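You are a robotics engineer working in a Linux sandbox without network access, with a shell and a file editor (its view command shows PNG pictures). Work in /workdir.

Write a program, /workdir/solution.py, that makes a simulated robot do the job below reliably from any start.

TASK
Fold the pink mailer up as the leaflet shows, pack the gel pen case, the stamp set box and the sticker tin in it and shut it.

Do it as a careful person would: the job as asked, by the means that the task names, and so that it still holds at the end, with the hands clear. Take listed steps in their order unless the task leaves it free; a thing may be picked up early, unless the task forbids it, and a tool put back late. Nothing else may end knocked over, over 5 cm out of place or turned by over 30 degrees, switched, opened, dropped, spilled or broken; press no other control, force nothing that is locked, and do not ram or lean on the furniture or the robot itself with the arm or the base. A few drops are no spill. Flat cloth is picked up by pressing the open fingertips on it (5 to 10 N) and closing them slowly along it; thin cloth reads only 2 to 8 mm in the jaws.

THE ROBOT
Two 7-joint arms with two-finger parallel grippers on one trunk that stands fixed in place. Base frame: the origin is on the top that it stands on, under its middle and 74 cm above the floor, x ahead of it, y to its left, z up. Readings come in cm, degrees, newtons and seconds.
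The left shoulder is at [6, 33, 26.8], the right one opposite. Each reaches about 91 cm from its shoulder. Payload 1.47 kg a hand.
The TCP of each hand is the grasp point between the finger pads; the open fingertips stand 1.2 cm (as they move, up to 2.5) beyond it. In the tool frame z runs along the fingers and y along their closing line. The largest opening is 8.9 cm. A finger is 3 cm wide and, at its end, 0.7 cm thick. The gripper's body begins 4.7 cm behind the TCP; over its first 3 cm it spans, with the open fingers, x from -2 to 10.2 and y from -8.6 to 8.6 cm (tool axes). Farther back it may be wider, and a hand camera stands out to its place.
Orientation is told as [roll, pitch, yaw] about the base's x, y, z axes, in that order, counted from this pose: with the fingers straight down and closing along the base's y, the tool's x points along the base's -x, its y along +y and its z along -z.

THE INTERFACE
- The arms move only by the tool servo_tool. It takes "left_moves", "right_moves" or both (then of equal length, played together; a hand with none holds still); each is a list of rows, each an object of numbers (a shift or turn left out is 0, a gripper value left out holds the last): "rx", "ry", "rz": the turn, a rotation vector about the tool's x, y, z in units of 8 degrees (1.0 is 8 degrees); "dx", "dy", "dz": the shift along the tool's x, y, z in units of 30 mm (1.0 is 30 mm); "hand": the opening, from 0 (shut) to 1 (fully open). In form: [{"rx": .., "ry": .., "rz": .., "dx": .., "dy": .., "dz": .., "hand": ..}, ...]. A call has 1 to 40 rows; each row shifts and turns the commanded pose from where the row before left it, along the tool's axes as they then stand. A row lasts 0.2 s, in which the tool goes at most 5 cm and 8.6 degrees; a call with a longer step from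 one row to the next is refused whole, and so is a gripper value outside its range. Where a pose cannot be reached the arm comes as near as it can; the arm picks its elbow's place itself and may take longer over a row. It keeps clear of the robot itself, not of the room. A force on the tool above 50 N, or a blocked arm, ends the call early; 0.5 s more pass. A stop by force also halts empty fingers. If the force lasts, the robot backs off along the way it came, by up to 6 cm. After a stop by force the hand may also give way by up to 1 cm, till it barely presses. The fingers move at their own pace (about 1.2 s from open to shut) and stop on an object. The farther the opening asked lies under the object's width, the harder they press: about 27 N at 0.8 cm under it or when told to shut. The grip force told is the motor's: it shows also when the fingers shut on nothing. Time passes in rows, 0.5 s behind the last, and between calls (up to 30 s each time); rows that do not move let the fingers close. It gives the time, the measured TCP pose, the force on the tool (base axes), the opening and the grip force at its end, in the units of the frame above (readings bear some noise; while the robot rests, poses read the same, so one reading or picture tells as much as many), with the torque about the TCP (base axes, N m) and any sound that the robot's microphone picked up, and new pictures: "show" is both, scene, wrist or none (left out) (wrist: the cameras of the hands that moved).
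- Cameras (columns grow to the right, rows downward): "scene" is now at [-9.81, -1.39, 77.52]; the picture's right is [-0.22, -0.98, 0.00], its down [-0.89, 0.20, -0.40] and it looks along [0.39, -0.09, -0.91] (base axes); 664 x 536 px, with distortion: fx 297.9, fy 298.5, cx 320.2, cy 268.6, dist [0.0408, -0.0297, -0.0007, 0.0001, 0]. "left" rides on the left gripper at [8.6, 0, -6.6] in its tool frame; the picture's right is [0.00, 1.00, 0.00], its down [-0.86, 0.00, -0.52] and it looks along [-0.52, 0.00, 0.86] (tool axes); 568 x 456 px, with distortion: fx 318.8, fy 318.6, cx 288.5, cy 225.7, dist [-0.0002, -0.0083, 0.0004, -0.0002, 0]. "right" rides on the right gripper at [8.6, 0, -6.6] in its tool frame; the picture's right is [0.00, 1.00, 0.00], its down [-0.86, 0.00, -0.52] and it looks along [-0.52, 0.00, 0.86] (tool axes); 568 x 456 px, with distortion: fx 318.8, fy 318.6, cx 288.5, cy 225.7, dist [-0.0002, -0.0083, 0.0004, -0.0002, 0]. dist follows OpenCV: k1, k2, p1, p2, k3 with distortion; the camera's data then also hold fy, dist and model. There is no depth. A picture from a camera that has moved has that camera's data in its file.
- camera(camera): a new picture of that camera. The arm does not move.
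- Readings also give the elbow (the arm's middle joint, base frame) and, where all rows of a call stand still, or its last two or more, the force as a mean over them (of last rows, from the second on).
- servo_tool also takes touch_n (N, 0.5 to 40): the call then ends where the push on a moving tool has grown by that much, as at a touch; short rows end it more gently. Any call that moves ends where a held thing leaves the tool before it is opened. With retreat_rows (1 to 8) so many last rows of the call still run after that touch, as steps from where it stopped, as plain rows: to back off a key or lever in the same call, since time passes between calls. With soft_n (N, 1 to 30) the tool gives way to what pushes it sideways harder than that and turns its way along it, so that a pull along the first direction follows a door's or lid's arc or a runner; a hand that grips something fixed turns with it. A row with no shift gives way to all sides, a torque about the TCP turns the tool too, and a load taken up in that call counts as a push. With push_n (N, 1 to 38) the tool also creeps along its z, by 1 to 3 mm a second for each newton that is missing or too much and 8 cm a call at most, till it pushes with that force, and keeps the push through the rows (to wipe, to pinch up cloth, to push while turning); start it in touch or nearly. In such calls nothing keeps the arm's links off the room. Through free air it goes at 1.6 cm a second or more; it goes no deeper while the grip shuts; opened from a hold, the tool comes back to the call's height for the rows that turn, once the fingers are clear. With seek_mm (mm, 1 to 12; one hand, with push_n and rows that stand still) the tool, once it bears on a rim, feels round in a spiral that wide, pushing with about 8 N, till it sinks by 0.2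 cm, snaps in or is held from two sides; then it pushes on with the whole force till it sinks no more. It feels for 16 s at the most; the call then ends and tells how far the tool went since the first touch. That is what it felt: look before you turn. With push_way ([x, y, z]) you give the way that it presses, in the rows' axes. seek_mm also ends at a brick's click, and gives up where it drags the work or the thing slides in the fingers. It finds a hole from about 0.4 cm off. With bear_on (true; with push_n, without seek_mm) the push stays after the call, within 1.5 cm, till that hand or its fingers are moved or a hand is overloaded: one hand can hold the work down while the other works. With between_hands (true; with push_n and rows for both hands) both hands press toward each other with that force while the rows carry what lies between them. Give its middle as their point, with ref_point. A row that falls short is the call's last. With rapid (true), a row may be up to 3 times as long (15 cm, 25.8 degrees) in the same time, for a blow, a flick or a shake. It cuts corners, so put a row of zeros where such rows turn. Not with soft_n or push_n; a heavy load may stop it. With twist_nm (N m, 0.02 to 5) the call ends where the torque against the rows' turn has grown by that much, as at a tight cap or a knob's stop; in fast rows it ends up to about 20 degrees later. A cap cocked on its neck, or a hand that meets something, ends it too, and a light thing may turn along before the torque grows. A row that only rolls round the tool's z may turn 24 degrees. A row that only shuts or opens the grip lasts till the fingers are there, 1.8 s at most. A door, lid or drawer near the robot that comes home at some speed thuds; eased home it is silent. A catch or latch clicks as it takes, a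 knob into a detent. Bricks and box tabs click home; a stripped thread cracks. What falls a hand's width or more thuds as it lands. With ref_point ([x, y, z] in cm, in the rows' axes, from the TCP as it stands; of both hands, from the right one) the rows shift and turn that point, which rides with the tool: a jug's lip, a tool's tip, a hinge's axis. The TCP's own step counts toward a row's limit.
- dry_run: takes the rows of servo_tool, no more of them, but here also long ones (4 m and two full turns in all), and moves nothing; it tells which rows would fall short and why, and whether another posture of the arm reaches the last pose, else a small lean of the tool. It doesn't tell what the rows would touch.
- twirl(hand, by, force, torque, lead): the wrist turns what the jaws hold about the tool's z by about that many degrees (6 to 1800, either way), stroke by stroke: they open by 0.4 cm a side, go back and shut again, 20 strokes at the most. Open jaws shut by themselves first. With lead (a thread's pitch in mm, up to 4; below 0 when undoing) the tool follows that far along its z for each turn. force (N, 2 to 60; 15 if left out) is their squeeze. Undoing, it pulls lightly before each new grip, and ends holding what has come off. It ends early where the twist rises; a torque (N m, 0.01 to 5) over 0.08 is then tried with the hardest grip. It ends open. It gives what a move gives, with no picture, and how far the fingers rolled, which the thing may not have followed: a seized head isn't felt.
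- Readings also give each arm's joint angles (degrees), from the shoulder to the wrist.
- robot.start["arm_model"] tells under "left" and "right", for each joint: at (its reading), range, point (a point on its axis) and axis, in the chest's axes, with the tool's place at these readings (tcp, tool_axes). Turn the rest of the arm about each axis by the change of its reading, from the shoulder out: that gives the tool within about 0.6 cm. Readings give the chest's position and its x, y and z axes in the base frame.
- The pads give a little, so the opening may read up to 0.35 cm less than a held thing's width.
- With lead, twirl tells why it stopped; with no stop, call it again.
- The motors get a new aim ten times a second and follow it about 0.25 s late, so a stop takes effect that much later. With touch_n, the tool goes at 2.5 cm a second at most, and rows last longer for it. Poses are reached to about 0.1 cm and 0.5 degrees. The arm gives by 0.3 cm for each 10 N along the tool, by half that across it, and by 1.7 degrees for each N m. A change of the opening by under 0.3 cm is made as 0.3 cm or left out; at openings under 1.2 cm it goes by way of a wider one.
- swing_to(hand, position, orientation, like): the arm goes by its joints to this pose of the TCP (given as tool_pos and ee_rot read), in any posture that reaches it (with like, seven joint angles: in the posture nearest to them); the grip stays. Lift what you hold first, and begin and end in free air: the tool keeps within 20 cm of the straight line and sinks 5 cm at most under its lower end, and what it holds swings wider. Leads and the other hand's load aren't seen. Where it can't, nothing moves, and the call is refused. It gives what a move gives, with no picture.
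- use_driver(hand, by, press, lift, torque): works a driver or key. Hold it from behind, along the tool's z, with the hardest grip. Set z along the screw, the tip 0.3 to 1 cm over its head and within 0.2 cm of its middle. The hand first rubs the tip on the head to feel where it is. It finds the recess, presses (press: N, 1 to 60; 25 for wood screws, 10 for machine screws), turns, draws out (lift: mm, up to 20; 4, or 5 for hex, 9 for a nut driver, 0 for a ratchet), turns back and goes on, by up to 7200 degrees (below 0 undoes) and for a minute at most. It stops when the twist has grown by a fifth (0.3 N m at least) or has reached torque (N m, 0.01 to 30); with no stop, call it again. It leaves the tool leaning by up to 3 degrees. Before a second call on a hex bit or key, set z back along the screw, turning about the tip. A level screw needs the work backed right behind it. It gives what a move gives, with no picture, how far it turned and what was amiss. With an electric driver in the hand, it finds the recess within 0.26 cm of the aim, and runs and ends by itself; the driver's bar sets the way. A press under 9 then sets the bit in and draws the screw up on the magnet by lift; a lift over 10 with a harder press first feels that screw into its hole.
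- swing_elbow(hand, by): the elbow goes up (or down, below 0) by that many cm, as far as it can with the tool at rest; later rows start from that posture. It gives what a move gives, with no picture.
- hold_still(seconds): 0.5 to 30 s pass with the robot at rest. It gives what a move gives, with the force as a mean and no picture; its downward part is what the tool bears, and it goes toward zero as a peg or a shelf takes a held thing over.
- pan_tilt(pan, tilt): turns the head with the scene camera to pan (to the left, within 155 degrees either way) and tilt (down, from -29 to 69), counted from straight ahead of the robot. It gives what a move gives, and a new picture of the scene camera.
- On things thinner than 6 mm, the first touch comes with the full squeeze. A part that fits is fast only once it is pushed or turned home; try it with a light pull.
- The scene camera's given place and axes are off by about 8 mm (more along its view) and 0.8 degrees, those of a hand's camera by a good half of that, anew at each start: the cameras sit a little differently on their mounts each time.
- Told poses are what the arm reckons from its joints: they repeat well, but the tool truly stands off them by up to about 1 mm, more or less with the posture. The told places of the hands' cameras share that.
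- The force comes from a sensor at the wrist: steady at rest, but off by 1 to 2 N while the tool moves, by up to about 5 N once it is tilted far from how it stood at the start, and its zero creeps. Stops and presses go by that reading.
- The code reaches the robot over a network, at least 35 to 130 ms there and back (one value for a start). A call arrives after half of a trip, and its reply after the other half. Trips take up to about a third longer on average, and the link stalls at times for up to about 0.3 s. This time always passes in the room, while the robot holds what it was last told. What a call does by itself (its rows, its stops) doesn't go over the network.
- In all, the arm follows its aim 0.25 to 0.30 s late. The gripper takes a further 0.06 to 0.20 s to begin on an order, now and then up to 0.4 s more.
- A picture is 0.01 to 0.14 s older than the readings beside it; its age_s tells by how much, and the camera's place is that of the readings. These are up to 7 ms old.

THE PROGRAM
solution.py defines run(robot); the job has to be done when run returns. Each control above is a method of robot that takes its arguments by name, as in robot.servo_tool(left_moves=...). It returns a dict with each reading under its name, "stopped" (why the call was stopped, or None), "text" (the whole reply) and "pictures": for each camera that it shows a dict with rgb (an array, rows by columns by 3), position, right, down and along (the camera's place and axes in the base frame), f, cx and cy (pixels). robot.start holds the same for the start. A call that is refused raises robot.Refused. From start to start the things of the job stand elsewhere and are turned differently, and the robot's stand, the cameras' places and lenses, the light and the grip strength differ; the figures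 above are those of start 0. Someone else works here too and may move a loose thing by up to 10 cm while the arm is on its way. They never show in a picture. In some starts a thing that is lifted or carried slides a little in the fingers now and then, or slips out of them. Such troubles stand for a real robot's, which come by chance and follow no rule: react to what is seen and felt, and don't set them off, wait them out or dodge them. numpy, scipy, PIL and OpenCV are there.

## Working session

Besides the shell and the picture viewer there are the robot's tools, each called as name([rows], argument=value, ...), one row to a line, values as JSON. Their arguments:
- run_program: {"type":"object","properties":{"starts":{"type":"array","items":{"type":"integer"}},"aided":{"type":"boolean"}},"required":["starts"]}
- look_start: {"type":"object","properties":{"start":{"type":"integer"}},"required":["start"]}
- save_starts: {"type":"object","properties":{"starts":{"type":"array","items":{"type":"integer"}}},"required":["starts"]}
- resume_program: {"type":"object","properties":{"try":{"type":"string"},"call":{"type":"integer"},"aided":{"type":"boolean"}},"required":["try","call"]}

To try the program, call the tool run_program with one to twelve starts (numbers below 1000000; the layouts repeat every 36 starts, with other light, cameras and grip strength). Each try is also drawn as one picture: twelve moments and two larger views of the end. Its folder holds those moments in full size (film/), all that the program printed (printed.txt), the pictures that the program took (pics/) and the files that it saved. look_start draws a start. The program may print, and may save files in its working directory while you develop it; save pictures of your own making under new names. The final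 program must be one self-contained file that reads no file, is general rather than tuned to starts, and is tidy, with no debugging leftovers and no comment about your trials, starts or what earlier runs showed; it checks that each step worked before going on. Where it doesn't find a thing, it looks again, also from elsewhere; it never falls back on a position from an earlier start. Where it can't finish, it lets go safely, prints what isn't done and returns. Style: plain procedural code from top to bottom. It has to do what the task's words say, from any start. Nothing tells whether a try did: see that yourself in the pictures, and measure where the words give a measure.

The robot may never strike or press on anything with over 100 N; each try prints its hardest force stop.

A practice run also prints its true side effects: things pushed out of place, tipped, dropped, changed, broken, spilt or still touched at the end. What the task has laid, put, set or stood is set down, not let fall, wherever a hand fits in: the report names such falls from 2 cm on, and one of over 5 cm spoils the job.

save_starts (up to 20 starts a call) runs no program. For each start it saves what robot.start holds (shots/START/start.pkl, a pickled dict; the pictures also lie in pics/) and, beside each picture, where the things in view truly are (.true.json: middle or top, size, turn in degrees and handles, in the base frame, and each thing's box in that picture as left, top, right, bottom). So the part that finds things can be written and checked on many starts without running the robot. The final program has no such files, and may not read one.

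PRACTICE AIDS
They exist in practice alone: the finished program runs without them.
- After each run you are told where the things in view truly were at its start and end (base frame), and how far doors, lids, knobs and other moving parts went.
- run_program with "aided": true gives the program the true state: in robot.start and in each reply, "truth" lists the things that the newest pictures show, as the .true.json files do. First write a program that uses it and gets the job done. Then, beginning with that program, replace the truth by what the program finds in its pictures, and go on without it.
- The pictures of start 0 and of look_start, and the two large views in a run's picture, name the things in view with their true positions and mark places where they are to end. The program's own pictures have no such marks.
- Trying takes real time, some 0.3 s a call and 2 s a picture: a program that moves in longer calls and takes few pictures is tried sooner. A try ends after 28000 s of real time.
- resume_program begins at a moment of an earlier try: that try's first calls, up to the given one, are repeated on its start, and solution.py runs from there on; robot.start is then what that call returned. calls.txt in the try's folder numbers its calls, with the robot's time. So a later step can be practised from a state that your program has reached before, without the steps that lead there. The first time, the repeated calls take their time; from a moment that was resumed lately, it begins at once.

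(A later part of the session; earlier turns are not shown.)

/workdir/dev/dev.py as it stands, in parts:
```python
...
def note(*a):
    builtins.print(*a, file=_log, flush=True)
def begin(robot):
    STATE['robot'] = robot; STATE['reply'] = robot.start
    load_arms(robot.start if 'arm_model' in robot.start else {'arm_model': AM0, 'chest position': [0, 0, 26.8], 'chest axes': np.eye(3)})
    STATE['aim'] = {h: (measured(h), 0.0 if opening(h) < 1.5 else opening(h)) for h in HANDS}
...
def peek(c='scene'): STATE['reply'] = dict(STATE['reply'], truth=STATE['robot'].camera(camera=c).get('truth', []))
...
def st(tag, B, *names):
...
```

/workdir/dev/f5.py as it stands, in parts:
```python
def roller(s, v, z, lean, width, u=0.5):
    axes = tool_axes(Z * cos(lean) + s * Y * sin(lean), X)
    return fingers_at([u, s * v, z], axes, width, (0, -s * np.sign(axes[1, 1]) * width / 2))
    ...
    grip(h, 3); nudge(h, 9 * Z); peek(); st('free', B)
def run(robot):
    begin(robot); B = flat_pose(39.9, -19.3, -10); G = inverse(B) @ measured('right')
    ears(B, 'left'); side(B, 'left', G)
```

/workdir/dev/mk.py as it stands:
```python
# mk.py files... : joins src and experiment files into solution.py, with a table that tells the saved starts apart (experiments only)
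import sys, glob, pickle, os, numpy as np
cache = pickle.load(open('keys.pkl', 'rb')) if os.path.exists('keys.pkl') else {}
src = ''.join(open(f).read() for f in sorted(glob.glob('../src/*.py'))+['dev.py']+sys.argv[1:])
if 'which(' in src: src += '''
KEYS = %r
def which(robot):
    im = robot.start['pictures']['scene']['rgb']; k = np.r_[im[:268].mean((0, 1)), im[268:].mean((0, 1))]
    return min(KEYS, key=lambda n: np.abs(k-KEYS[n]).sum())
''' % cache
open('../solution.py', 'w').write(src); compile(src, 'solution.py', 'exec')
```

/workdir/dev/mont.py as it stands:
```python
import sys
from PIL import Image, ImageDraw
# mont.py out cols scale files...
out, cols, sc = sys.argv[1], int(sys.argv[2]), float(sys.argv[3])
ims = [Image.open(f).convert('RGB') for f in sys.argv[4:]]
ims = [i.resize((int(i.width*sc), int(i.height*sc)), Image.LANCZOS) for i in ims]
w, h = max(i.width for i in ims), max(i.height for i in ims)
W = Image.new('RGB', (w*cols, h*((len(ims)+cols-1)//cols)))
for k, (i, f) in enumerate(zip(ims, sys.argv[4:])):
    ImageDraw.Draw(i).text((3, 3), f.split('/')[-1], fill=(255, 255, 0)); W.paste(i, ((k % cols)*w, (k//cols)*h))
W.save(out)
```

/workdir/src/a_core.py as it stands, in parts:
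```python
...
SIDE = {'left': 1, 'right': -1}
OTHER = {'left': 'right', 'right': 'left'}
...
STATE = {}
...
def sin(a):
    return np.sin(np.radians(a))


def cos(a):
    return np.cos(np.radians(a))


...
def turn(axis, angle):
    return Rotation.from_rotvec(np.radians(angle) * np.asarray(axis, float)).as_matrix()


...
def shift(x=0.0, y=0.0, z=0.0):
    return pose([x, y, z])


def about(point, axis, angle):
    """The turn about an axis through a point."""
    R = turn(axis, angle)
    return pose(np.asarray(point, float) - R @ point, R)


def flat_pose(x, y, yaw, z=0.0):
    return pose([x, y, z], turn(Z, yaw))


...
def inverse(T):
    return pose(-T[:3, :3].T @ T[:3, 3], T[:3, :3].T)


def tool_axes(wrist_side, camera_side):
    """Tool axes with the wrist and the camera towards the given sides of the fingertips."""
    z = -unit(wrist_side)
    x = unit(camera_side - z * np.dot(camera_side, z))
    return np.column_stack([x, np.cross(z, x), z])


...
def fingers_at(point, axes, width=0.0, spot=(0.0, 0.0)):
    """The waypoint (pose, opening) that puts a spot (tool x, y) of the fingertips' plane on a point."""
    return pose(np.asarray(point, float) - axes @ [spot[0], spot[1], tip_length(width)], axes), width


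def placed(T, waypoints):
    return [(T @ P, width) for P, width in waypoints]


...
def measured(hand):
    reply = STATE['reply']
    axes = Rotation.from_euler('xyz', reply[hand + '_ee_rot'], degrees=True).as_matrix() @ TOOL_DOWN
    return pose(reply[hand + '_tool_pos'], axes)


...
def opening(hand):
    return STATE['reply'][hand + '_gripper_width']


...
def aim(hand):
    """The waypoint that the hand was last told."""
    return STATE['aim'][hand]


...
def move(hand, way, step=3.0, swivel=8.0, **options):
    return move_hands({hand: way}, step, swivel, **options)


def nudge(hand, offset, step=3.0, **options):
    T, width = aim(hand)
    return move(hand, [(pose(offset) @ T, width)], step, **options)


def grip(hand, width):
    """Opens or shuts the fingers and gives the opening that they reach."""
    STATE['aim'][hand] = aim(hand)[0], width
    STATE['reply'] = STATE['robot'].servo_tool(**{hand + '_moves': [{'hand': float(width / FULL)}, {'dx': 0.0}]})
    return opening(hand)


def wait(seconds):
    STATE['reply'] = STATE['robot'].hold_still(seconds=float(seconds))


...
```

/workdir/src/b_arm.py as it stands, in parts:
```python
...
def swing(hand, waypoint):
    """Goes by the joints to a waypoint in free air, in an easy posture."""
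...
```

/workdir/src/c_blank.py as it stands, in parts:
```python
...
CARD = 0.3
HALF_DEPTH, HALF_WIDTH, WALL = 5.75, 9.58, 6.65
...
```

```bash
cd /workdir; d=$(ls -d runs/* | tail -1); echo $d; cat $d/log.txt
```

```text
runs/030_start37
front ear t72 L(2.8 5.2 3.22 w0.0 F -1 0 0) R(5.8 -3.8 3.06 w0.3 F 2 -0 2) lfe=164 front=89 back=68 box(0.0 0.0 0.2 y0 t1)
behind t76 L(-9.4 13.2 1.53 w0.0 F 0 0 0) R(5.7 -3.7 3.06 w0.3 F 1 0 1) front=89 back=68 lfe=93 box(-0.1 -0.0 0.2 y0 t1)
back ear t81 L(-3.5 5.2 2.07 w0.0 F 0 3 0) R(5.7 -3.8 3.01 w0.3 F -0 -2 1) lbe=161 front=89 lfe=93 back=76 box(-0.2 -0.1 0.2 y1 t0)
out t84 L(-1.0 17.4 11.07 w0.0 F -0 0 0) R(5.8 -3.7 3.09 w0.3 F 1 1 3) front=90 ro=2 back=77 lbe=92 lfe=93 box(-0.0 0.1 0.5 y0 t2)
upright t86 L(-6.0 12.7 13.51 w0.0 F -1 -0 0) R(5.8 -3.8 3.10 w0.3 F 1 1 4) lw=6 front=90 ro=2 back=92 lbe=92 lid=3 lfe=93 box(0.1 0.1 0.6 y0 t2)
free t88 L(-11.1 16.9 13.51 w0.0 F -0 -0 0) R(5.8 -3.8 3.09 w0.3 F 1 1 4) front=90 ro=2 back=81 lfe=93 lbe=92 box(-0.0 0.1 0.5 y0 t2)
rocked t91 L(0.5 25.9 9.99 w0.0 F -0 -0 0) R(5.8 -4.5 4.26 w0.3 F 1 2 4) front=90 ro=2 back=81 lfe=93 rt=5 box(-0.0 -0.4 2.2 y0 t8)
under t94 L(0.5 21.7 1.47 w0.0 F -0 -0 0) R(5.8 -4.5 4.27 w0.3 F 2 2 4) front=90 ro=2 back=81 lfe=93 rt=5 box(-0.0 -0.4 2.2 y0 t8)
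level t95 L(0.5 21.7 1.47 w0.0 F -0 1 -0) R(5.8 -3.7 3.13 w0.3 F 1 -2 4) li=6 front=90 lt=7 lo=12 back=79 lfe=93 lbe=92 box(0.0 -0.1 0.4 y0 t2)
up t96 L(0.5 21.1 4.86 w1.1 F -1 1 -0) R(5.8 -3.7 3.17 w0.3 F 1 -1 4) li=8 front=90 lt=8 lo=27 back=79 lfe=93 lbe=92 box(0.0 -0.1 0.4 y0 t2)
up t98 L(0.5 19.8 7.10 w2.2 F -0 0 -0) R(5.8 -3.7 3.16 w0.3 F 1 -1 4) li=7 front=90 lt=8 lo=41 back=79 lfe=93 lbe=92 box(0.0 -0.1 0.4 y0 t2)
up t99 L(0.5 17.8 8.92 w3.3 F -0 0 -0) R(5.8 -3.7 3.16 w0.3 F 1 -1 4) li=6 front=90 lt=7 lo=56 lfe=93 back=79 lbe=92 box(0.0 0.0 0.4 y0 t2)
up t100 L(0.5 15.2 10.06 w4.4 F -0 1 0) R(5.8 -3.7 3.16 w0.3 F 1 -0 4) li=5 front=90 lt=6 lo=71 lfe=93 lbe=92 back=79 box(0.0 0.0 0.4 y0 t2)
up t101 L(0.5 12.6 10.43 w5.5 F 0 1 0) R(5.8 -3.7 3.16 w0.3 F 1 -1 4) li=5 front=90 lt=6 lo=84 lfe=93 lbe=92 back=79 box(0.0 0.0 0.4 y0 t2)
b60 t103 L(0.5 7.8 7.68 w5.5 F 0 2 1) R(5.8 -3.7 3.13 w0.3 F 1 -1 3) lt=47 li=14 front=90 lo=90 lfe=93 lbe=92 back=79 box(0.0 0.0 0.4 y0 t1)
b120 t104 L(0.5 7.2 4.06 w5.6 F -0 0 3) R(5.8 -3.7 3.13 w0.3 F 2 -1 3) lt=69 li=47 lo=90 lfe=93 front=90 lbe=96 back=79 box(0.0 0.0 0.4 y0 t1)
b140 t106 L(0.5 7.3 2.23 w4.8 F -1 1 1) R(5.8 -3.7 3.12 w0.3 F 1 -0 3) li=77 lo=90 lt=64 lfe=93 front=90 lbe=94 back=79 box(0.0 0.0 0.4 y0 t1)
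b170 t109 L(0.5 8.8 2.25 w1.8 F -1 1 1) R(5.8 -3.7 3.09 w0.3 F 2 -2 2) li=111 lo=90 lt=58 lfe=91 lbe=90 front=90 back=80 box(0.0 -0.1 0.4 y0 t1)
squeezed t112 L(0.5 9.3 2.24 w0.9 F -0 1 0) R(5.8 -3.7 3.07 w0.3 F 1 -1 -0) li=122 lo=90 lt=58 lfe=90 lbe=90 front=90 back=81 box(0.0 0.0 0.4 y0 t1)
free t115 L(0.6 9.3 11.26 w3.0 F -0 -0 -0) R(5.8 -3.7 3.11 w0.3 F 1 0 1) front=89 li=68 lt=35 lfe=90 lbe=88 lo=51 back=79 box(0.0 0.0 0.4 y0 t1)
```

```bash
cd /workdir; sed -n '28,47p' runs/030_start37/calls.txt | tr '\n' ';'; cd dev; python3 - <<'E'
s=open('f5.py').read()
s=s[:s.index('def run(')]+'''
def run(robot):
    begin(robot); B = flat_pose(39.9, -19.3, -10); h='left'; s=1; P = lambda *rows: placed(B, [roller(s, *r) for r in rows])
    STATE['aim']['left']=measured('left'), opening('left')
    move(h, P((8.4, 3.2, 0, 1.5)), 0.5); peek(); st('up', B)
    move(h, P((8.75, 3.2, 0, 1.0))); grip(h, 0); peek(); st('squeezed', B)
    for k in range(8):
        nudge(h, -0.3*Z); peek(); st('down', B)
    grip(h, 3); nudge(h, 9 * Z); peek(); st('free', B)
'''
open('f6.py','w').write(s)
E
python3 mk.py f1.py f6.py
```

```text
28 44.6 s servo_tool;29 45.6 s servo_tool;30 46.6 s servo_tool;31 48.1 s servo_tool;32 48.9 s servo_tool;33 49.7 s servo_tool;34 58.2 s hold_still;35 58.3 s camera;36 61.1 s servo_tool;37 61.1 s camera;38 62.5 s servo_tool;39 62.6 s camera;40 65.8 s servo_tool;41 68.4 s servo_tool;42 71.9 s hold_still;43 72.0 s camera;44 74.6 s servo_tool;45 75.6 s servo_tool;46 75.6 s camera;47 77.6 s servo_tool;
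```

```bash
cd /workdir; tail -16 runs/030_start37/calls.txt | tr '\n' ';'
```

```text
71 100.8 s camera;72 102.8 s servo_tool;73 102.9 s camera;74 104.5 s servo_tool;75 104.5 s camera;76 106.2 s servo_tool;77 106.2 s camera;78 108.6 s servo_tool;79 108.7 s camera;80 110.0 s servo_tool;81 110.7 s servo_tool;82 112.3 s hold_still;83 112.3 s camera;84 113.7 s servo_tool;85 114.9 s servo_tool;86 115.0 s camera;
```

resume_program(try="030_start37", call=79, aided=true)

```text
start 37: the program ran to its end; ended at 124 s after 24 calls; force stops 0; side effects: order box front is still touched; picture: runs/031_start37/film.png
truly, at the start (base frame, cm): pink mailer middle [34.3, -18.9, 0.2], turned 84.0 degrees; gel pen case middle [21.3, 22.8, 1.4], turned 74.0 degrees; pink mailer inside top [33.9, -18.8, 0.3], turned 84.0 degrees; stamp set box middle [29.5, 20.4, 1.5], turned 74.0 degrees; sticker tin middle [37.6, 18.1, 1.4], turned 74.0 degrees; order board middle [29.5, 20.4, 0.3], turned 74.0 degrees; pink mailer right inner wall middle [36.6, 1.2, 0.2], turned to 0.0 degrees (shut 90.0, open 0.0); pink mailer right outer wall middle [35.8, -6.0, 0.2], turned to -0.0 degrees (shut 90.0, open 0.0); pink mailer right front ear middle [44.5, -8.2, 0.2], turned to -0.0 degrees (shut 90.0, open 0.0); pink mailer right wall top middle [36.2, -2.4, 0.2], turned to 0.0 degrees (shut 90.0, open 0.0); pink mailer front wall middle [43.3, -19.9, 0.2], turned to 0.0 degrees (shut 90.0, open 0.0); pink mailer right back ear middle [26.7, -6.2, 0.2], turned to 0.0 degrees (shut 90.0, open 0.0); pink mailer back wall middle [25.2, -17.9, 0.2], turned to -0.0 degrees (shut 90.0, open 0.0); pink mailer right lid wing middle [17.6, -6.0, 0.2], turned to 0.0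 degrees (shut 90.0, open 0.0); pink mailer left front ear middle [41.9, -31.6, 0.2], turned to -0.0 degrees (shut 90.0, open 0.0); pink mailer left outer wall middle [32.8, -31.8, 0.2], turned to -0.0 degrees (shut 90.0, open 0.0)
truly, at the end (base frame, cm): pink mailer middle [39.9, -19.3, 0.3], turned 80.0 degrees; gel pen case middle [21.3, 22.8, 1.4], turned 74.0 degrees; pink mailer inside top [39.5, -19.2, 0.5], turned 80.0 degrees; stamp set box middle [29.5, 20.4, 1.5], turned 74.0 degrees; sticker tin middle [37.6, 18.1, 1.4], turned 74.0 degrees; pink mailer front wall middle [45.5, -20.3, 3.7], turned to 88.9 degrees (shut 90.0, open 0.0); pink mailer right inner wall middle [41.6, -8.7, 7.6], turned to 71.1 degrees (shut 90.0, open 0.0); pink mailer left front ear middle [43.5, -31.9, 3.5], turned to 0.0 degrees (shut 90.0, open 0.0); pink mailer right wall top middle [42.2, -5.8, 6.0], turned to 34.6 degrees (shut 90.0, open 0.0); pink mailer right lid wing middle [33.9, -7.2, 12.4], turned to 1.3 degrees (shut 90.0, open 0.0); pink mailer right front ear middle [44.6, -10.7, 3.7], turned to 89.6 degrees (shut 90.0, open 0.0); pink mailer right back ear middle [37.7, -9.4, 3.9], turned to 87.3 degrees (shut 90.0, open 0.0); pink mailer right outer wall middle [41.8, -7.8, 3.1], turned to 51.7 degrees (shut 90.0, open 0.0); pink mailer left outer wall middle [37.6, -32.0, 0.3], turned to 0.8 degrees (shut 90.0, open 0.0); pink mailer lid middle [32.0, -18.0, 12.3], turned to 0.6 degrees (shut 90.0, open 0.0); pink mailer back wall middle [33.6, -18.2, 3.5], turned to 80.0 degrees (shut 90.0, open 0.0)
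truly, parts that move: pink mailer right inner wall turns from 90 (shut) to 0 (open) degrees: 0 at the start, 0 to 120.8 on the way, 71.1 at the end; pink mailer right outer wall turns from 90 (shut) to 0 (open) degrees: -0 at the start, -0.4 to 90.5 on the way, 51.7 at the end; pink mailer right front ear turns from 90 (shut) to 0 (open) degrees: -0 at the start, -1 to 163.5 on the way, 89.6 at the end; pink mailer right wall top turns from 90 (shut) to 0 (open) degrees: 0 at the start, 0 to 69.2 on the way, 34.6 at the end; pink mailer front wall turns from 90 (shut) to 0 (open) degrees: 0 at the start, 0 to 90.1 on the way, 88.9 at the end; pink mailer right back ear turns from 90 (shut) to 0 (open) degrees: 0 at the start, 0 to 161.3 on the way, 87.3 at the end; pink mailer back wall turns from 90 (shut) to 0 (open) degrees: -0 at the start, -0 to 92.4 on the way, 80 at the end; pink mailer right lid wing turns from 90 (shut) to 0 (open) degrees: 0 at the start, 0 to 6.3 on the way, 1.3 at the end
```

```bash
cd /workdir; d=$(ls -d runs/* | tail -1); echo $d; cat $d/log.txt
```

```text
runs/031_start37
up t110 L(0.5 9.2 3.20 w1.6 F -0 -2 -4) R(5.7 -3.6 3.18 w0.3 F 1 2 4) li=113 lo=90 lt=58 lfe=90 lbe=90 front=90 back=80 box(-0.1 0.3 0.7 y0 t2)
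squeezed t114 L(0.4 9.3 3.13 w0.9 F 0 1 -5) R(5.7 -3.7 3.13 w0.3 F 1 -1 4) li=121 lo=90 lt=59 lfe=90 lbe=90 front=90 back=81 box(-0.0 0.1 0.6 y0 t1)
down t114 L(0.4 9.3 2.96 w0.9 F 0 -0 -3) R(5.7 -3.7 3.04 w0.3 F 1 0 3) li=121 lo=90 lt=59 lfe=90 lbe=90 front=90 back=81 box(-0.1 0.1 0.5 y0 t1)
down t115 L(0.5 9.3 2.75 w0.9 F -0 -0 -0) R(5.7 -3.8 2.97 w0.3 F 2 1 -0) li=120 lo=90 lt=59 lfe=90 lbe=90 front=90 back=81 box(0.0 0.0 0.4 y0 t0)
down t116 L(0.5 9.2 2.53 w0.9 F -1 -0 3) R(5.7 -3.8 2.86 w0.3 F 2 1 -3) li=120 lo=90 lt=60 lfe=90 lbe=90 front=90 back=81 box(0.0 0.0 0.2 y0 t0)
down t117 L(0.6 9.2 2.44 w0.9 F -2 1 7) R(5.8 -3.8 2.84 w0.3 F 2 -0 -4) li=120 lo=90 lt=60 lfe=90 lbe=90 front=90 back=81 box(0.0 -0.1 0.2 y0 t0)
down t118 L(0.6 9.2 2.43 w0.9 F -5 1 12) R(5.8 -3.8 2.85 w0.3 F 2 -1 -4) li=120 lo=90 lt=60 lfe=90 lbe=90 front=90 back=81 box(0.0 -0.1 0.2 y0 t0)
down t119 L(0.6 9.2 2.43 w0.9 F -7 3 18) R(5.8 -3.8 2.85 w0.3 F 3 -1 -4) li=119 lo=90 lt=60 lfe=90 lbe=90 front=90 back=81 box(0.0 -0.1 0.2 y0 t0)
down t120 L(0.6 9.2 2.43 w0.9 F -8 5 24) R(5.8 -3.8 2.85 w0.3 F 3 -1 -4) li=119 lo=90 lt=60 lfe=90 lbe=90 front=90 back=81 box(0.0 -0.1 0.2 y0 t0)
down t120 L(0.6 9.2 2.40 w0.9 F -11 6 29) R(5.8 -3.8 2.84 w0.3 F 3 -1 -5) li=119 lo=90 lt=61 lfe=90 lbe=90 front=90 back=81 box(0.0 -0.1 0.2 y0 t0)
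free t124 L(0.4 9.2 9.78 w3.0 F 0 -0 0) R(5.7 -3.8 3.01 w0.3 F 1 1 1) front=89 li=71 lt=35 lfe=90 lbe=87 lo=52 back=80 box(0.0 0.0 0.3 y0 t1)
```

```bash
cd /workdir/dev; python3 - <<'E'
s=open('f5.py').read()
s=s[:s.index('def run(')]+'''
def run(robot):
    begin(robot); B = flat_pose(39.9, -19.3, -10); h='left'; s=1; P = lambda *rows: placed(B, [roller(s, *r) for r in rows])
    STATE['aim']['left']=measured('left'), opening('left')
    for r in ((9.0, 11.0, 40, 4.2), (7.4, 10.0, 30, 3.7), (6.6, 8.8, 20, 3.6), (6.5, 7.0, 10, 3.5), (6.5, 5.8, 0, 3.4), (6.5, 4.2, 0, 3.4), (6.5, 2.6, 0, 3.4), (7.2, 2.0, 0, 2.6), (7.8, 1.5, 0, 2.0), (8.4, 1.1, 0, 1.4)):
        move(h, P(r), 1.0); peek(); st('roll', B)
    move(h, P((8.75, 1.0, 0, 1.0))); grip(h, 0); peek(); st('squeezed', B); note(STATE['reply']['text'][-600:])
    grip(h, 3); nudge(h, 9 * Z); peek(); st('free', B)
'''
open('f6.py','w').write(s)
E
python3 mk.py f1.py f6.py
```

```text
(no output)
```

resume_program(try="030_start37", call=71, aided=true)

```text
start 37: the program ran to its end; ended at 127 s after 26 calls; force stops 0; side effects: order box front is still touched; picture: runs/032_start37/film.png
truly, at the start (base frame, cm): pink mailer middle [34.3, -18.9, 0.2], turned 84.0 degrees; gel pen case middle [21.3, 22.8, 1.4], turned 74.0 degrees; pink mailer inside top [33.9, -18.8, 0.3], turned 84.0 degrees; stamp set box middle [29.5, 20.4, 1.5], turned 74.0 degrees; sticker tin middle [37.6, 18.1, 1.4], turned 74.0 degrees; order board middle [29.5, 20.4, 0.3], turned 74.0 degrees; pink mailer right inner wall middle [36.6, 1.2, 0.2], turned to 0.0 degrees (shut 90.0, open 0.0); pink mailer right outer wall middle [35.8, -6.0, 0.2], turned to -0.0 degrees (shut 90.0, open 0.0); pink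 mailer right front ear middle [44.5, -8.2, 0.2], turned to -0.0 degrees (shut 90.0, open 0.0); pink mailer right wall top middle [36.2, -2.4, 0.2], turned to 0.0 degrees (shut 90.0, open 0.0); pink mailer front wall middle [43.3, -19.9, 0.2], turned to 0.0 degrees (shut 90.0, open 0.0); pink mailer right back ear middle [26.7, -6.2, 0.2], turned to 0.0 degrees (shut 90.0, open 0.0); pink mailer back wall middle [25.2, -17.9, 0.2], turned to -0.0 degrees (shut 90.0, open 0.0); pink mailer right lid wing middle [17.6, -6.0, 0.2], turned to 0.0 degrees (shut 90.0, open 0.0); pink mailer left front ear middle [41.9, -31.6, 0.2], turned to -0.0 degrees (shut 90.0, open 0.0); pink mailer left outer wall middle [32.8, -31.8, 0.2], turned to -0.0 degrees (shut 90.0, open 0.0)
truly, at the end (base frame, cm): pink mailer middle [39.8, -19.2, 0.7], turned 80.0 degrees; gel pen case middle [21.3, 22.8, 1.4], turned 74.0 degrees; pink mailer inside top [39.4, -19.1, 0.8], turned 80.0 degrees; stamp set box middle [29.5, 20.4, 1.5], turned 74.0 degrees; sticker tin middle [37.6, 18.1, 1.4], turned 74.0 degrees; pink mailer right inner wall middle [41.6, -9.0, 8.3], turned to 71.4 degrees (shut 90.0, open 0.0); pink mailer front wall middle [45.5, -20.3, 4.0], turned to 89.3 degrees (shut 90.0, open 0.0); pink mailer right wall top middle [42.1, -5.9, 7.0], turned to 35.4 degrees (shut 90.0, open 0.0); pink mailer left front ear middle [43.4, -32.0, 3.3], turned to -0.1 degrees (shut 90.0, open 0.0); pink mailer right front ear middle [44.5, -10.8, 4.4], turned to 89.9 degrees (shut 90.0, open 0.0); pink mailer right lid wing middle [33.9, -7.7, 13.3], turned to 1.3 degrees (shut 90.0, open 0.0); pink mailer right outer wall middle [41.8, -7.8, 3.9], turned to 51.6 degrees (shut 90.0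, open 0.0); pink mailer right back ear middle [37.7, -9.5, 4.7], turned to 86.8 degrees (shut 90.0, open 0.0); pink mailer left outer wall middle [37.6, -31.9, 0.2], turned to 2.3 degrees (shut 90.0, open 0.0); pink mailer back wall middle [33.6, -18.3, 4.0], turned to 80.7 degrees (shut 90.0, open 0.0); pink mailer lid middle [32.0, -18.4, 12.8], turned to -0.3 degrees (shut 90.0, open 0.0)
truly, parts that move: pink mailer right inner wall turns from 90 (shut) to 0 (open) degrees: 0 at the start, 0 to 119.4 on the way, 71.4 at the end; pink mailer right outer wall turns from 90 (shut) to 0 (open) degrees: -0 at the start, -0.4 to 90.6 on the way, 51.6 at the end; pink mailer right front ear turns from 90 (shut) to 0 (open) degrees: -0 at the start, -1 to 163.5 on the way, 89.9 at the end; pink mailer right wall top turns from 90 (shut) to 0 (open) degrees: 0 at the start, 0 to 71.7 on the way, 35.4 at the end; pink mailer front wall turns from 90 (shut) to 0 (open) degrees: 0 at the start, 0 to 90.2 on the way, 89.3 at the end; pink mailer right back ear turns from 90 (shut) to 0 (open) degrees: 0 at the start, 0 to 161.3 on the way, 86.8 at the end; pink mailer back wall turns from 90 (shut) to 0 (open) degrees: -0 at the start, -0 to 92.4 on the way, 80.7 at the end; pink mailer right lid wing turns from 90 (shut) to 0 (open) degrees: 0 at the start, 0 to 6.3 on the way, 1.3 at the end
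```

```bash
cd /workdir; d=$(ls -d runs/* | tail -1); echo $d; cat $d/log.txt
```

```text
runs/032_start37
roll t102 L(0.5 10.6 9.62 w4.2 F -1 2 2) R(5.8 -3.7 3.15 w0.3 F 2 -1 3) li=8 front=90 lt=10 lo=90 lfe=93 lbe=92 back=79 box(0.0 0.0 0.4 y0 t2)
roll t103 L(0.6 9.0 9.08 w3.7 F -0 2 2) R(5.8 -3.7 3.12 w0.3 F 1 -1 3) li=14 lt=30 front=90 lo=90 lfe=93 lbe=92 back=79 box(0.0 0.0 0.4 y0 t1)
roll t104 L(0.5 8.2 8.19 w3.7 F 0 0 3) R(5.8 -3.7 3.14 w0.3 F 1 -1 3) li=14 lt=51 front=90 lo=90 lfe=93 lbe=93 back=79 box(0.0 0.0 0.4 y0 t2)
roll t106 L(0.5 8.1 7.14 w3.5 F -2 0 10) R(5.8 -3.6 3.14 w0.3 F 1 -0 3) lt=71 li=16 front=90 lo=90 lfe=93 lbe=96 back=79 box(0.0 0.0 0.4 y0 t2)
roll t107 L(0.6 8.1 6.70 w3.6 F -5 2 17) R(5.8 -3.7 3.11 w0.3 F 2 0 2) lt=72 li=29 front=90 lo=90 lfe=93 lbe=98 back=79 box(0.0 0.0 0.4 y0 t1)
roll t108 L(1.0 9.0 5.31 w4.2 F -7 17 23) R(6.1 -4.2 2.81 w0.3 F 6 -9 -3) lt=60 li=92 lo=91 front=90 lfe=98 lbe=94 back=79 box(0.3 -0.5 0.2 y0 t0)
roll t110 L(1.1 9.1 3.45 w5.2 F -2 16 16) R(6.1 -4.4 2.82 w0.3 F 6 -12 -2) lt=56 lo=90 li=108 lfe=94 front=90 lbe=92 back=80 box(0.4 -0.6 0.2 y0 t0)
roll t111 L(1.0 9.1 2.91 w5.2 F -0 12 13) R(6.1 -4.3 2.83 w0.3 F 6 -12 -2) lo=90 li=111 lt=56 lfe=93 lbe=92 front=90 back=80 box(0.4 -0.6 0.2 y0 t0)
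roll t112 L(0.9 9.1 2.28 w5.0 F -0 9 11) R(6.0 -4.3 2.80 w0.3 F 5 -10 -2) lo=90 li=113 lt=57 lfe=92 lbe=92 front=90 back=80 box(0.3 -0.6 0.2 y0 t0)
roll t113 L(0.8 9.2 1.72 w4.8 F -1 7 9) R(6.0 -4.2 2.80 w0.3 F 4 -9 -2) lo=90 li=115 lfe=92 lt=58 lbe=91 front=90 back=80 box(0.2 -0.5 0.2 y0 t0)
squeezed t119 L(0.7 9.6 1.58 w4.2 F -4 10 13) R(5.9 -4.1 2.80 w0.3 F 3 -7 -2) lo=90 li=119 lfe=90 lt=60 lbe=90 front=90 back=82 box(0.1 -0.4 0.2 y0 t0)
45.0, 104.9, 39.2, 49.0, 15.1]
left_elbow: [10.1, 10.7, 46.08]
right_tool_pos: [44.86, -25.01, 5.17]
right_ee_rot: [0.0, -14.9, 80.1]
right_wrist_force: [1.3, -7.7, -2.4]
right_mean force: [1.8, -7.38, -1.77]
right_ft_torque: [0.06, 0.14, 0.13]
right_gripper_width: 0.32
right_gripper_force: 24.4
right_joint angles: [95.9, -75.0, -92.7, 141.3, -75.7, 63.2, 153.5]
right_elbow: [14.08, -60.71, 34.11]
left joints allow a turn about the tool's z of: [250.0, -170.0]
chest position: [-0.02, -0.01, 26.8]
chest axes: [[1.0, 0.0, 0.0001], [0.0, 1.0, 0.0], [-0.0001, 0.0, 1.0]]
head pan, tilt: [1.9, 58.4]
stopped: stopped in row 3 (left hand): the held thing left the tool; the commanded pose is now the measured one
free t127 L(0.5 9.3 9.87 w3.0 F -0 -1 0) R(5.7 -3.8 3.03 w0.3 F 1 1 1) li=71 front=89 lt=35 lfe=90 lo=52 lbe=87 ro=2 back=81 box(-0.1 0.1 0.7 y0 t3)
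```

```bash
cd /workdir; ls runs/032_start37/film; cat runs/032_start37/calls.txt | tail -27 | tr '\n' ';'; cd dev;  cat > t.py <<'E'
def run(robot):
    begin(robot)
    from PIL import Image
    for c in ('left','right','scene'):
        Image.fromarray(robot.camera(camera=c)['pictures'][c]['rgb']).save(f'my_{c}.png')
E
python3 mk.py t.py
```

```text
00_63s.png
01_75s.png
02_87s.png
03_99s.png
04_102s.png
05_104s.png
06_107s.png
07_110s.png
08_112s.png
09_119s.png
10_127s.png
11_127s.png
71 100.8 s camera;72 102.0 s servo_tool;73 102.1 s camera;74 103.2 s servo_tool;75 103.2 s camera;76 104.2 s servo_tool;77 104.3 s camera;78 105.8 s servo_tool;79 105.9 s camera;80 106.9 s servo_tool;81 107.0 s camera;82 108.5 s servo_tool;83 108.5 s camera;84 110.1 s servo_tool;85 110.1 s camera;86 110.9 s servo_tool;87 111.0 s camera;88 111.8 s servo_tool;89 111.8 s camera;90 112.7 s servo_tool;91 112.7 s camera;92 113.5 s servo_tool;93 119.3 s servo_tool;94 119.4 s camera;95 125.2 s servo_tool;96 126.8 s servo_tool;97 126.9 s camera;
```

resume_program(try="032_start37", call=85)

```text
start 37: the program ran to its end; ended at 111 s after 3 calls; force stops 0; side effects: order box front is still touched; order box right side is still touched; order box right roll is still touched; order box right inner is still touched; picture: runs/033_start37/film.png
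truly, at the start (base frame, cm): pink mailer middle [34.3, -18.9, 0.2], turned 84.0 degrees; gel pen case middle [21.3, 22.8, 1.4], turned 74.0 degrees; pink mailer inside top [33.9, -18.8, 0.3], turned 84.0 degrees; stamp set box middle [29.5, 20.4, 1.5], turned 74.0 degrees; sticker tin middle [37.6, 18.1, 1.4], turned 74.0 degrees; order board middle [29.5, 20.4, 0.3], turned 74.0 degrees; pink mailer right inner wall middle [36.6, 1.2, 0.2], turned to 0.0 degrees (shut 90.0, open 0.0); pink mailer right outer wall middle [35.8, -6.0, 0.2], turned to -0.0 degrees (shut 90.0, open 0.0); pink mailer right front ear middle [44.5, -8.2, 0.2], turned to -0.0 degrees (shut 90.0, open 0.0); pink mailer right wall top middle [36.2, -2.4, 0.2], turned to 0.0 degrees (shut 90.0, open 0.0); pink mailer front wall middle [43.3, -19.9, 0.2], turned to 0.0 degrees (shut 90.0, open 0.0); pink mailer right back ear middle [26.7, -6.2, 0.2], turned to 0.0 degrees (shut 90.0, open 0.0); pink mailer back wall middle [25.2, -17.9, 0.2], turned to -0.0 degrees (shut 90.0, open 0.0); pink mailer right lid wing middle [17.6, -6.0, 0.2], turned to 0.0 degrees (shut 90.0, open 0.0); pink mailer left front ear middle [41.9, -31.6, 0.2], turned to -0.0 degrees (shut 90.0, open 0.0); pink mailer left outer wall middle [32.8, -31.8, 0.2], turned to -0.0 degrees (shut 90.0, open 0.0)
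truly, at the end (base frame, cm): pink mailer middle [40.2, -20.0, 0.2], turned 80.0 degrees; gel pen case middle [21.3, 22.8, 1.4], turned 74.0 degrees; pink mailer inside top [39.8, -19.9, 0.3], turned 80.0 degrees; sticker tin middle [37.6, 18.1, 1.4], turned 74.0 degrees; pink mailer right wall top middle [41.8, -10.9, 7.0], turned to 55.9 degrees (shut 90.0, open 0.0); pink mailer right outer wall middle [41.9, -10.6, 3.5], turned to 90.5 degrees (shut 90.0, open 0.0); pink mailer right inner wall middle [41.6, -12.0, 4.0], turned to 109.3 degrees (shut 90.0, open 0.0); pink mailer right front ear middle [44.9, -11.6, 3.4], turned to 93.7 degrees (shut 90.0, open 0.0); pink mailer front wall middle [45.8, -21.0, 3.5], turned to 90.1 degrees (shut 90.0, open 0.0); pink mailer right back ear middle [38.1, -10.3, 3.8], turned to 92.1 degrees (shut 90.0, open 0.0); pink mailer left front ear middle [43.7, -32.6, 3.4], turned to 0.0 degrees (shut 90.0, open 0.0); pink mailer right lid wing middle [34.4, -7.8, 12.3], turned to 1.3 degrees (shut 90.0, open 0.0); pink mailer left outer wall middle [37.9, -32.7, 0.2], turned to 0.5 degrees (shut 90.0, open 0.0); pink mailer back wall middle [33.9, -18.9, 3.5], turned to 79.6 degrees (shut 90.0, open 0.0); pink mailer left back ear middle [31.9, -30.5, 3.3], turned to 0.2 degrees (shut 90.0, open 0.0); pink mailer left wall top middle [37.2, -36.4, 0.2], turned to 1.1 degrees (shut 90.0, open 0.0)
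truly, parts that move: pink mailer right inner wall turns from 90 (shut) to 0 (open) degrees: 0 at the start, 0 to 109.3 on the way, 109.3 at the end; pink mailer right outer wall turns from 90 (shut) to 0 (open) degrees: -0 at the start, -0 to 90.6 on the way, 90.5 at the end; pink mailer right front ear turns from 90 (shut) to 0 (open) degrees: -0 at the start, -0 to 98.1 on the way, 93.7 at the end; pink mailer right wall top turns from 90 (shut) to 0 (open) degrees: 0 at the start, 0 to 71.7 on the way, 55.9 at the end; pink mailer front wall turns from 90 (shut) to 0 (open) degrees: 0 at the start, 0 to 90.1 on the way, 90.1 at the end; pink mailer right back ear turns from 90 (shut) to 0 (open) degrees: 0 at the start, 0 to 98.3 on the way, 92.1 at the end; pink mailer back wall turns from 90 (shut) to 0 (open) degrees: -0 at the start, -0 to 79.6 on the way, 79.6 at the end; pink mailer right lid wing turns from 90 (shut) to 0 (open) degrees: 0 at the start, 0 to 1.3 on the way, 1.3 at the end
```

```bash
cd /workdir; d=$(ls -d runs/* | tail -1); python3 dev/mont.py v/a.png 2 1.2 $d/my_left.png $d/my_right.png
```

```text
(no output)
```

View /workdir/v/a.png

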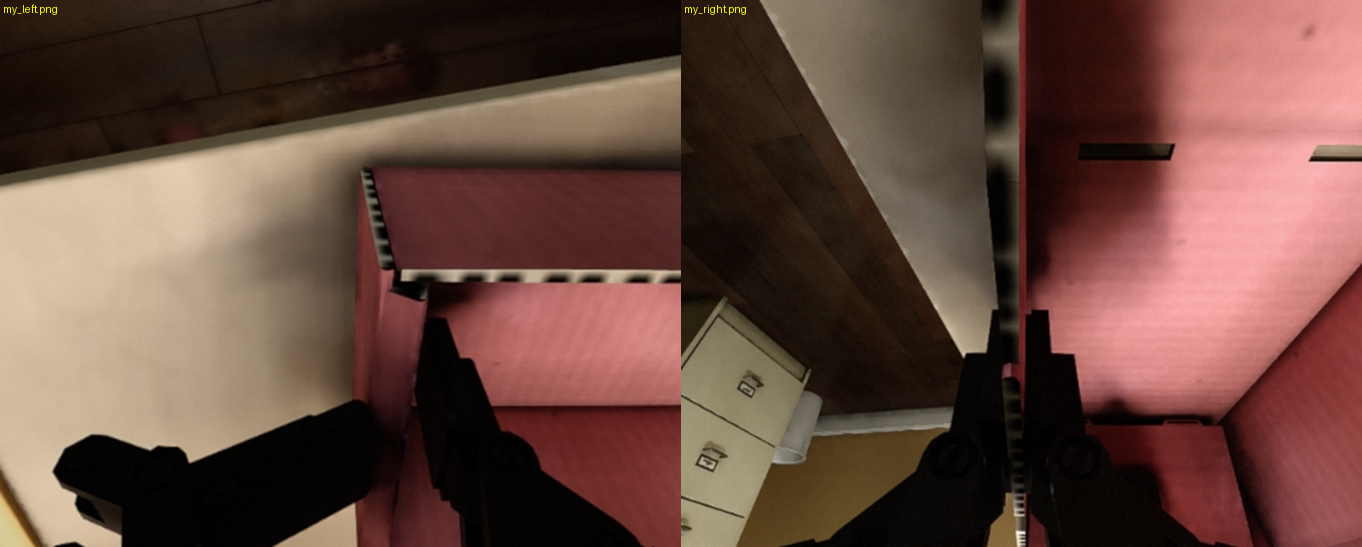

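```bash
cd /workdir/dev; python3 - <<'E'
s=open('f6.py').read()
a=s.index('    for r in ((9.0'); b=s.index('\n',a)
s=s[:a]+"    for r in ((9.0, 11.0, 40, 5.0), (7.4, 10.0, 30, 4.8), (6.6, 8.8, 20, 4.6), (6.5, 7.0, 10, 4.5), (6.5, 5.8, 0, 4.4), (6.5, 4.2, 0, 3.9), (6.5, 2.6, 0, 3.5), (7.2, 2.0, 0, 2.7), (7.8, 1.5, 0, 2.1), (8.4, 1.1, 0, 1.5)):"+s[b:]
s=s.replace("note(STATE['reply']['text'][-600:])","note(STATE['reply']['text'][-100:], list(STATE['reply']))")
open('f6.py','w').write(s)
E
python3 mk.py f1.py f6.py
```

```text
(no output)
```

resume_program(try="030_start37", call=71, aided=true)

```text
start 37: the program ran to its end; ended at 118 s after 26 calls; force stops 0; side effects: order box front is still touched; picture: runs/034_start37/film.png
truly, at the start (base frame, cm): pink mailer middle [34.3, -18.9, 0.2], turned 84.0 degrees; gel pen case middle [21.3, 22.8, 1.4], turned 74.0 degrees; pink mailer inside top [33.9, -18.8, 0.3], turned 84.0 degrees; stamp set box middle [29.5, 20.4, 1.5], turned 74.0 degrees; sticker tin middle [37.6, 18.1, 1.4], turned 74.0 degrees; order board middle [29.5, 20.4, 0.3], turned 74.0 degrees; pink mailer right inner wall middle [36.6, 1.2, 0.2], turned to 0.0 degrees (shut 90.0, open 0.0); pink mailer right outer wall middle [35.8, -6.0, 0.2], turned to -0.0 degrees (shut 90.0, open 0.0); pink mailer right front ear middle [44.5, -8.2, 0.2], turned to -0.0 degrees (shut 90.0, open 0.0); pink mailer right wall top middle [36.2, -2.4, 0.2], turned to 0.0 degrees (shut 90.0, open 0.0); pink mailer front wall middle [43.3, -19.9, 0.2], turned to 0.0 degrees (shut 90.0, open 0.0); pink mailer right back ear middle [26.7, -6.2, 0.2], turned to 0.0 degrees (shut 90.0, open 0.0); pink mailer back wall middle [25.2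, -17.9, 0.2], turned to -0.0 degrees (shut 90.0, open 0.0); pink mailer right lid wing middle [17.6, -6.0, 0.2], turned to 0.0 degrees (shut 90.0, open 0.0); pink mailer left front ear middle [41.9, -31.6, 0.2], turned to -0.0 degrees (shut 90.0, open 0.0); pink mailer left outer wall middle [32.8, -31.8, 0.2], turned to -0.0 degrees (shut 90.0, open 0.0)
truly, at the end (base frame, cm): pink mailer middle [39.9, -19.3, 0.4], turned 80.0 degrees; gel pen case middle [21.3, 22.8, 1.4], turned 74.0 degrees; pink mailer inside top [39.5, -19.2, 0.5], turned 80.0 degrees; stamp set box middle [29.5, 20.4, 1.5], turned 74.0 degrees; sticker tin middle [37.6, 18.1, 1.4], turned 74.0 degrees; pink mailer front wall middle [45.6, -20.2, 3.7], turned to 89.8 degrees (shut 90.0, open 0.0); pink mailer right inner wall middle [41.8, -8.5, 7.4], turned to 67.5 degrees (shut 90.0, open 0.0); pink mailer left front ear middle [43.5, -31.8, 3.9], turned to 0.0 degrees (shut 90.0, open 0.0); pink mailer right wall top middle [42.3, -5.6, 5.6], turned to 37.0 degrees (shut 90.0, open 0.0); pink mailer right lid wing middle [34.3, -6.9, 12.3], turned to 1.3 degrees (shut 90.0, open 0.0); pink mailer right front ear middle [44.7, -10.6, 3.4], turned to 89.7 degrees (shut 90.0, open 0.0); pink mailer right back ear middle [37.8, -9.3, 3.8], turned to 88.0 degrees (shut 90.0, open 0.0); pink mailer right outer wall middle [41.9, -7.7, 2.7], turned to 51.2 degrees (shut 90.0, open 0.0); pink mailer left outer wall middle [37.6, -32.0, 0.7], turned to 0.5 degrees (shut 90.0, open 0.0); pink mailer lid middle [32.3, -17.6, 12.5], turned to 0.9 degrees (shut 90.0, open 0.0); pink mailer back wall middle [33.7, -18.1, 3.7], turned to 80.4 degrees (shut 90.0, open 0.0)
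truly, parts that move: pink mailer right inner wall turns from 90 (shut) to 0 (open) degrees: 0 at the start, 0 to 121.8 on the way, 67.5 at the end; pink mailer right outer wall turns from 90 (shut) to 0 (open) degrees: -0 at the start, -0 to 90.5 on the way, 51.2 at the end; pink mailer right front ear turns from 90 (shut) to 0 (open) degrees: -0 at the start, -0 to 93.3 on the way, 89.7 at the end; pink mailer right wall top turns from 90 (shut) to 0 (open) degrees: 0 at the start, 0 to 75 on the way, 37 at the end; pink mailer front wall turns from 90 (shut) to 0 (open) degrees: 0 at the start, 0 to 90 on the way, 89.8 at the end; pink mailer right back ear turns from 90 (shut) to 0 (open) degrees: 0 at the start, 0 to 96.7 on the way, 88 at the end; pink mailer back wall turns from 90 (shut) to 0 (open) degrees: -0 at the start, -0 to 81 on the way, 80.4 at the end; pink mailer right lid wing turns from 90 (shut) to 0 (open) degrees: 0 at the start, 0 to 1.3 on the way, 1.3 at the end
```

```bash
cd /workdir; d=$(ls -d runs/* | tail -1); echo $d; cat $d/log.txt
```

```text
runs/034_start37
roll t103 L(0.4 10.9 9.25 w5.0 F 0 1 2) R(5.8 -3.7 3.14 w0.3 F 1 -1 3) li=8 lt=10 front=90 lo=90 lfe=93 lbe=92 back=79 box(0.0 0.0 0.4 y0 t2)
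roll t104 L(0.4 9.5 8.73 w4.8 F -1 2 2) R(5.8 -3.7 3.12 w0.3 F 1 -0 3) li=14 lt=31 front=90 lo=90 lfe=93 lbe=92 back=79 box(0.0 0.0 0.4 y0 t1)
roll t105 L(0.4 8.8 7.99 w4.8 F -0 1 2) R(5.8 -3.7 3.13 w0.3 F 1 -1 3) lt=52 li=14 front=90 lo=90 lfe=93 lbe=93 back=79 box(0.0 0.0 0.4 y0 t1)
roll t106 L(0.5 8.7 6.61 w4.5 F 0 0 4) R(5.8 -3.7 3.14 w0.3 F 1 -1 3) lt=75 li=21 front=90 lo=88 lfe=93 lbe=93 back=79 box(0.0 0.0 0.4 y0 t1)
roll t107 L(0.5 8.6 5.83 w4.5 F -0 0 4) R(5.8 -3.6 3.13 w0.3 F 1 -0 3) lt=68 li=51 front=90 lo=90 lfe=93 lbe=97 back=79 box(0.0 0.0 0.4 y0 t1)
roll t108 L(0.5 8.4 4.11 w3.9 F -0 -1 3) R(5.8 -3.6 3.14 w0.3 F 1 -0 3) lt=64 li=77 lo=90 lfe=93 front=90 lbe=93 back=79 box(0.0 0.0 0.4 y0 t1)
roll t110 L(0.5 8.2 2.56 w3.6 F 1 -1 2) R(5.8 -3.6 3.13 w0.3 F 1 0 3) li=90 lo=89 lt=61 lfe=93 lbe=89 front=90 back=79 box(0.0 0.0 0.4 y0 t1)
roll t111 L(0.5 8.5 2.02 w2.7 F -0 0 4) R(5.8 -3.6 3.09 w0.3 F 1 0 3) li=102 lo=89 lt=59 lfe=92 lbe=90 front=90 back=80 box(0.0 0.0 0.4 y0 t1)
roll t112 L(0.4 8.8 1.55 w2.2 F 1 -2 3) R(5.8 -3.6 3.12 w0.3 F 1 0 3) li=110 lo=90 lfe=90 lt=57 lbe=89 front=90 back=80 box(0.0 0.0 0.4 y0 t1)
roll t113 L(0.5 9.2 1.27 w1.1 F -4 4 9) R(5.8 -3.7 3.08 w0.3 F 2 0 2) li=119 lo=90 lfe=90 lt=60 lbe=90 front=90 back=80 box(0.0 0.0 0.4 y0 t1)
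squeezed t115 L(0.4 9.2 0.90 w0.9 F -1 2 1) R(5.8 -3.7 3.08 w0.3 F 2 -1 2) lo=90 li=121 lfe=90 lt=58 lbe=90 front=90 back=81 box(0.0 0.0 0.4 y0 t1)
1, 26.8]
chest axes: [[1.0, 0.0, 0.0], [0.0, 1.0, 0.0], [0.0, 0.0, 1.0]]
head pan, tilt: [1.9, 58.4] ['stopped', 'text', 'time', 'left_tool_pos', 'left_ee_rot', 'left_wrist_force', 'left_mean force', 'left_ft_torque', 'left_gripper_width', 'left_gripper_force', 'left_joint angles', 'left_elbow', 'right_tool_pos', 'right_ee_rot', 'right_wrist_force', 'right_mean force', 'right_ft_torque', 'right_gripper_width', 'right_gripper_force', 'right_joint angles', 'right_elbow', "left joints allow a turn about the tool's z of", 'chest position', 'chest axes', 'head pan, tilt', 'truth', 'pictures']
free t118 L(0.4 9.3 9.92 w3.0 F 0 -0 0) R(5.8 -3.6 3.09 w0.3 F 1 1 3) front=90 li=68 lt=37 lfe=90 lbe=88 lo=51 back=80 box(0.0 0.0 0.4 y0 t1)
```

```bash
cd /workdir; sed -n '44,60p' runs/030_start37/calls.txt | tr '\n' ';'; cd dev; cat > f7.py <<'E'
def roller(s, v, z, lean, width, u=0.5, ahead=4):
    axes = turn(Y, ahead) @ tool_axes(Z * cos(lean) + s * Y * sin(lean), X)
    return fingers_at([u, s * v, z], axes, width, (0, -s * np.sign(axes[1, 1]) * width / 2))
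def straddle(s, v, z, width, u=0.0, ahead=4):
    return fingers_at([u, s * v, z], turn(Y, ahead) @ tool_axes(Z, X), width)
def finger(s, point, lean=52, back=0.0):
    return fingers_at(np.asarray(point) * [1, s, 1], turn(Z, s * back) @ tool_axes(Z * cos(lean) + s * Y * sin(lean), X))
EAR_SWEEP = [(-2.6, 13.3), (1.0, 13.1), (3.5, 11.6), (5.2, 9.6), (5.0, 7.5), (4.0, 5.9), (2.9, 5.2)]
def ear_spot(end, inside, v, wall, up):
    return [end * (HALF_DEPTH + up * cos(wall) - inside * sin(wall)), v, CARD / 2 + up * sin(wall) + max(0, inside - 1.5) * cos(wall)]
def hold_ears(B, h):
    s = SIDE[h]; o = OTHER[h]
    move(h, placed(B, [finger(s, (0, 17, 13)), straddle(s, 9, 9.5, 4.0), straddle(s, 9, 1.7, 4.0, -0.2)])); peek(); st('around', B)
    move(h, placed(B, [straddle(s, 9.1, 1.7, 1.0, -0.2)]), 0.5); grip(h, 0); peek(); st('pinched', B)
    grip(o, 3); nudge(o, 8 * Z); peek(); st('other off', B)
    for z in (1.3, 0.9, 0.5):
        move(h, placed(B, [straddle(s, 9.25, z, 0, -0.1)]), 0.5); peek(); st('pressed', B)
def ears2(B, h):
    s = SIDE[h]; P = lambda pts, **k: placed(B, [finger(s, p, **k) for p in pts])
    swing(h, P([(8.4, 16, 12)])[0]); st('swung', B)
    move(h, P([ear_spot(1, e, v, 90, 3) for e, v in EAR_SWEEP])); wait(3); peek(); st('front ear', B)
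    move(h, P([(1.0, 6, 3), (0, 9, 3.5), (0, 12, 5), (-1, 17.5, 4), (-9.5, 17.5, 3)]))
    way = [ear_spot(-1, e, v, 90, 1.8) for e, v in [(-3.3, 13.3)] + EAR_SWEEP[1:]]
    move(h, P(way[:1])); peek(); st('behind', B)
    move(h, P(way[1:]))
    wait(3); peek(); st('back ear', B)
    move(h, P([(-1.8, 5.4, 3), (-1.0, 5.4, 9), (0, 17.5, 11)])); peek(); st('out', B)
ROLL = ((9.0, 11.0, 40, 5.0), (7.4, 10.0, 30, 4.8), (6.6, 8.8, 20, 4.6), (6.5, 7.0, 10, 4.5), (6.5, 5.8, 0, 4.4), (6.5, 4.2, 0, 3.9), (6.5, 2.6, 0, 3.5), (7.2, 2.0, 0, 2.7), (7.8, 1.5, 0, 2.1), (8.4, 1.3, 0, 1.5))
def side(B, h):
    s = SIDE[h]; o = OTHER[h]; P = lambda *rows: placed(B, [roller(s, *r) for r in rows]); G = inverse(B) @ aim(o)[0]
    move(h, P((26, 10, 45, 0)))
    move(o, [(B @ shift(z=1.5) @ about([0, -s * HALF_WIDTH, 0], s * X, 7) @ G, 0.0)], 1.0, 3); peek(); st('rocked', B)
    move(h, P((25, 1.5, 50, 0), (21.8, 1.5, 50, 0)), 1.5); st('under', B)
    move(o, [(B @ G, 0.0)], 1.0, 3); peek(); st('level', B)
    move(h, P(*[(9.7 + 12.3 * cos(a), 12.3 * sin(a), 45, np.interp(a, [10, 85], [0, 5.0])) for a in (25, 40, 55, 70, 85)]), 2.0); peek(); st('up', B)
    for r in ROLL:
        move(h, P(r), 1.0); peek(); st('roll', B)
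    move(h, P((8.75, 1.3, 0, 1.0))); grip(h, 0); peek(); st('squeezed', B)
    grip(h, 3); peek(); st('free', B)
def run(robot):
    begin(robot); B = flat_pose(39.9, -19.3, -10)
    hold_ears(B, 'left'); ears2(B, 'right'); side(B, 'right')
E
python3 mk.py f1.py f7.py
```

```text
44 74.6 s servo_tool;45 75.6 s servo_tool;46 75.6 s camera;47 77.6 s servo_tool;48 81.2 s hold_still;49 81.2 s camera;50 83.7 s servo_tool;51 83.7 s camera;52 86.5 s servo_tool;53 86.6 s camera;54 88.0 s servo_tool;55 88.1 s camera;56 89.7 s servo_tool;57 91.1 s servo_tool;58 91.1 s camera;59 93.5 s servo_tool;60 94.9 s servo_tool;
```

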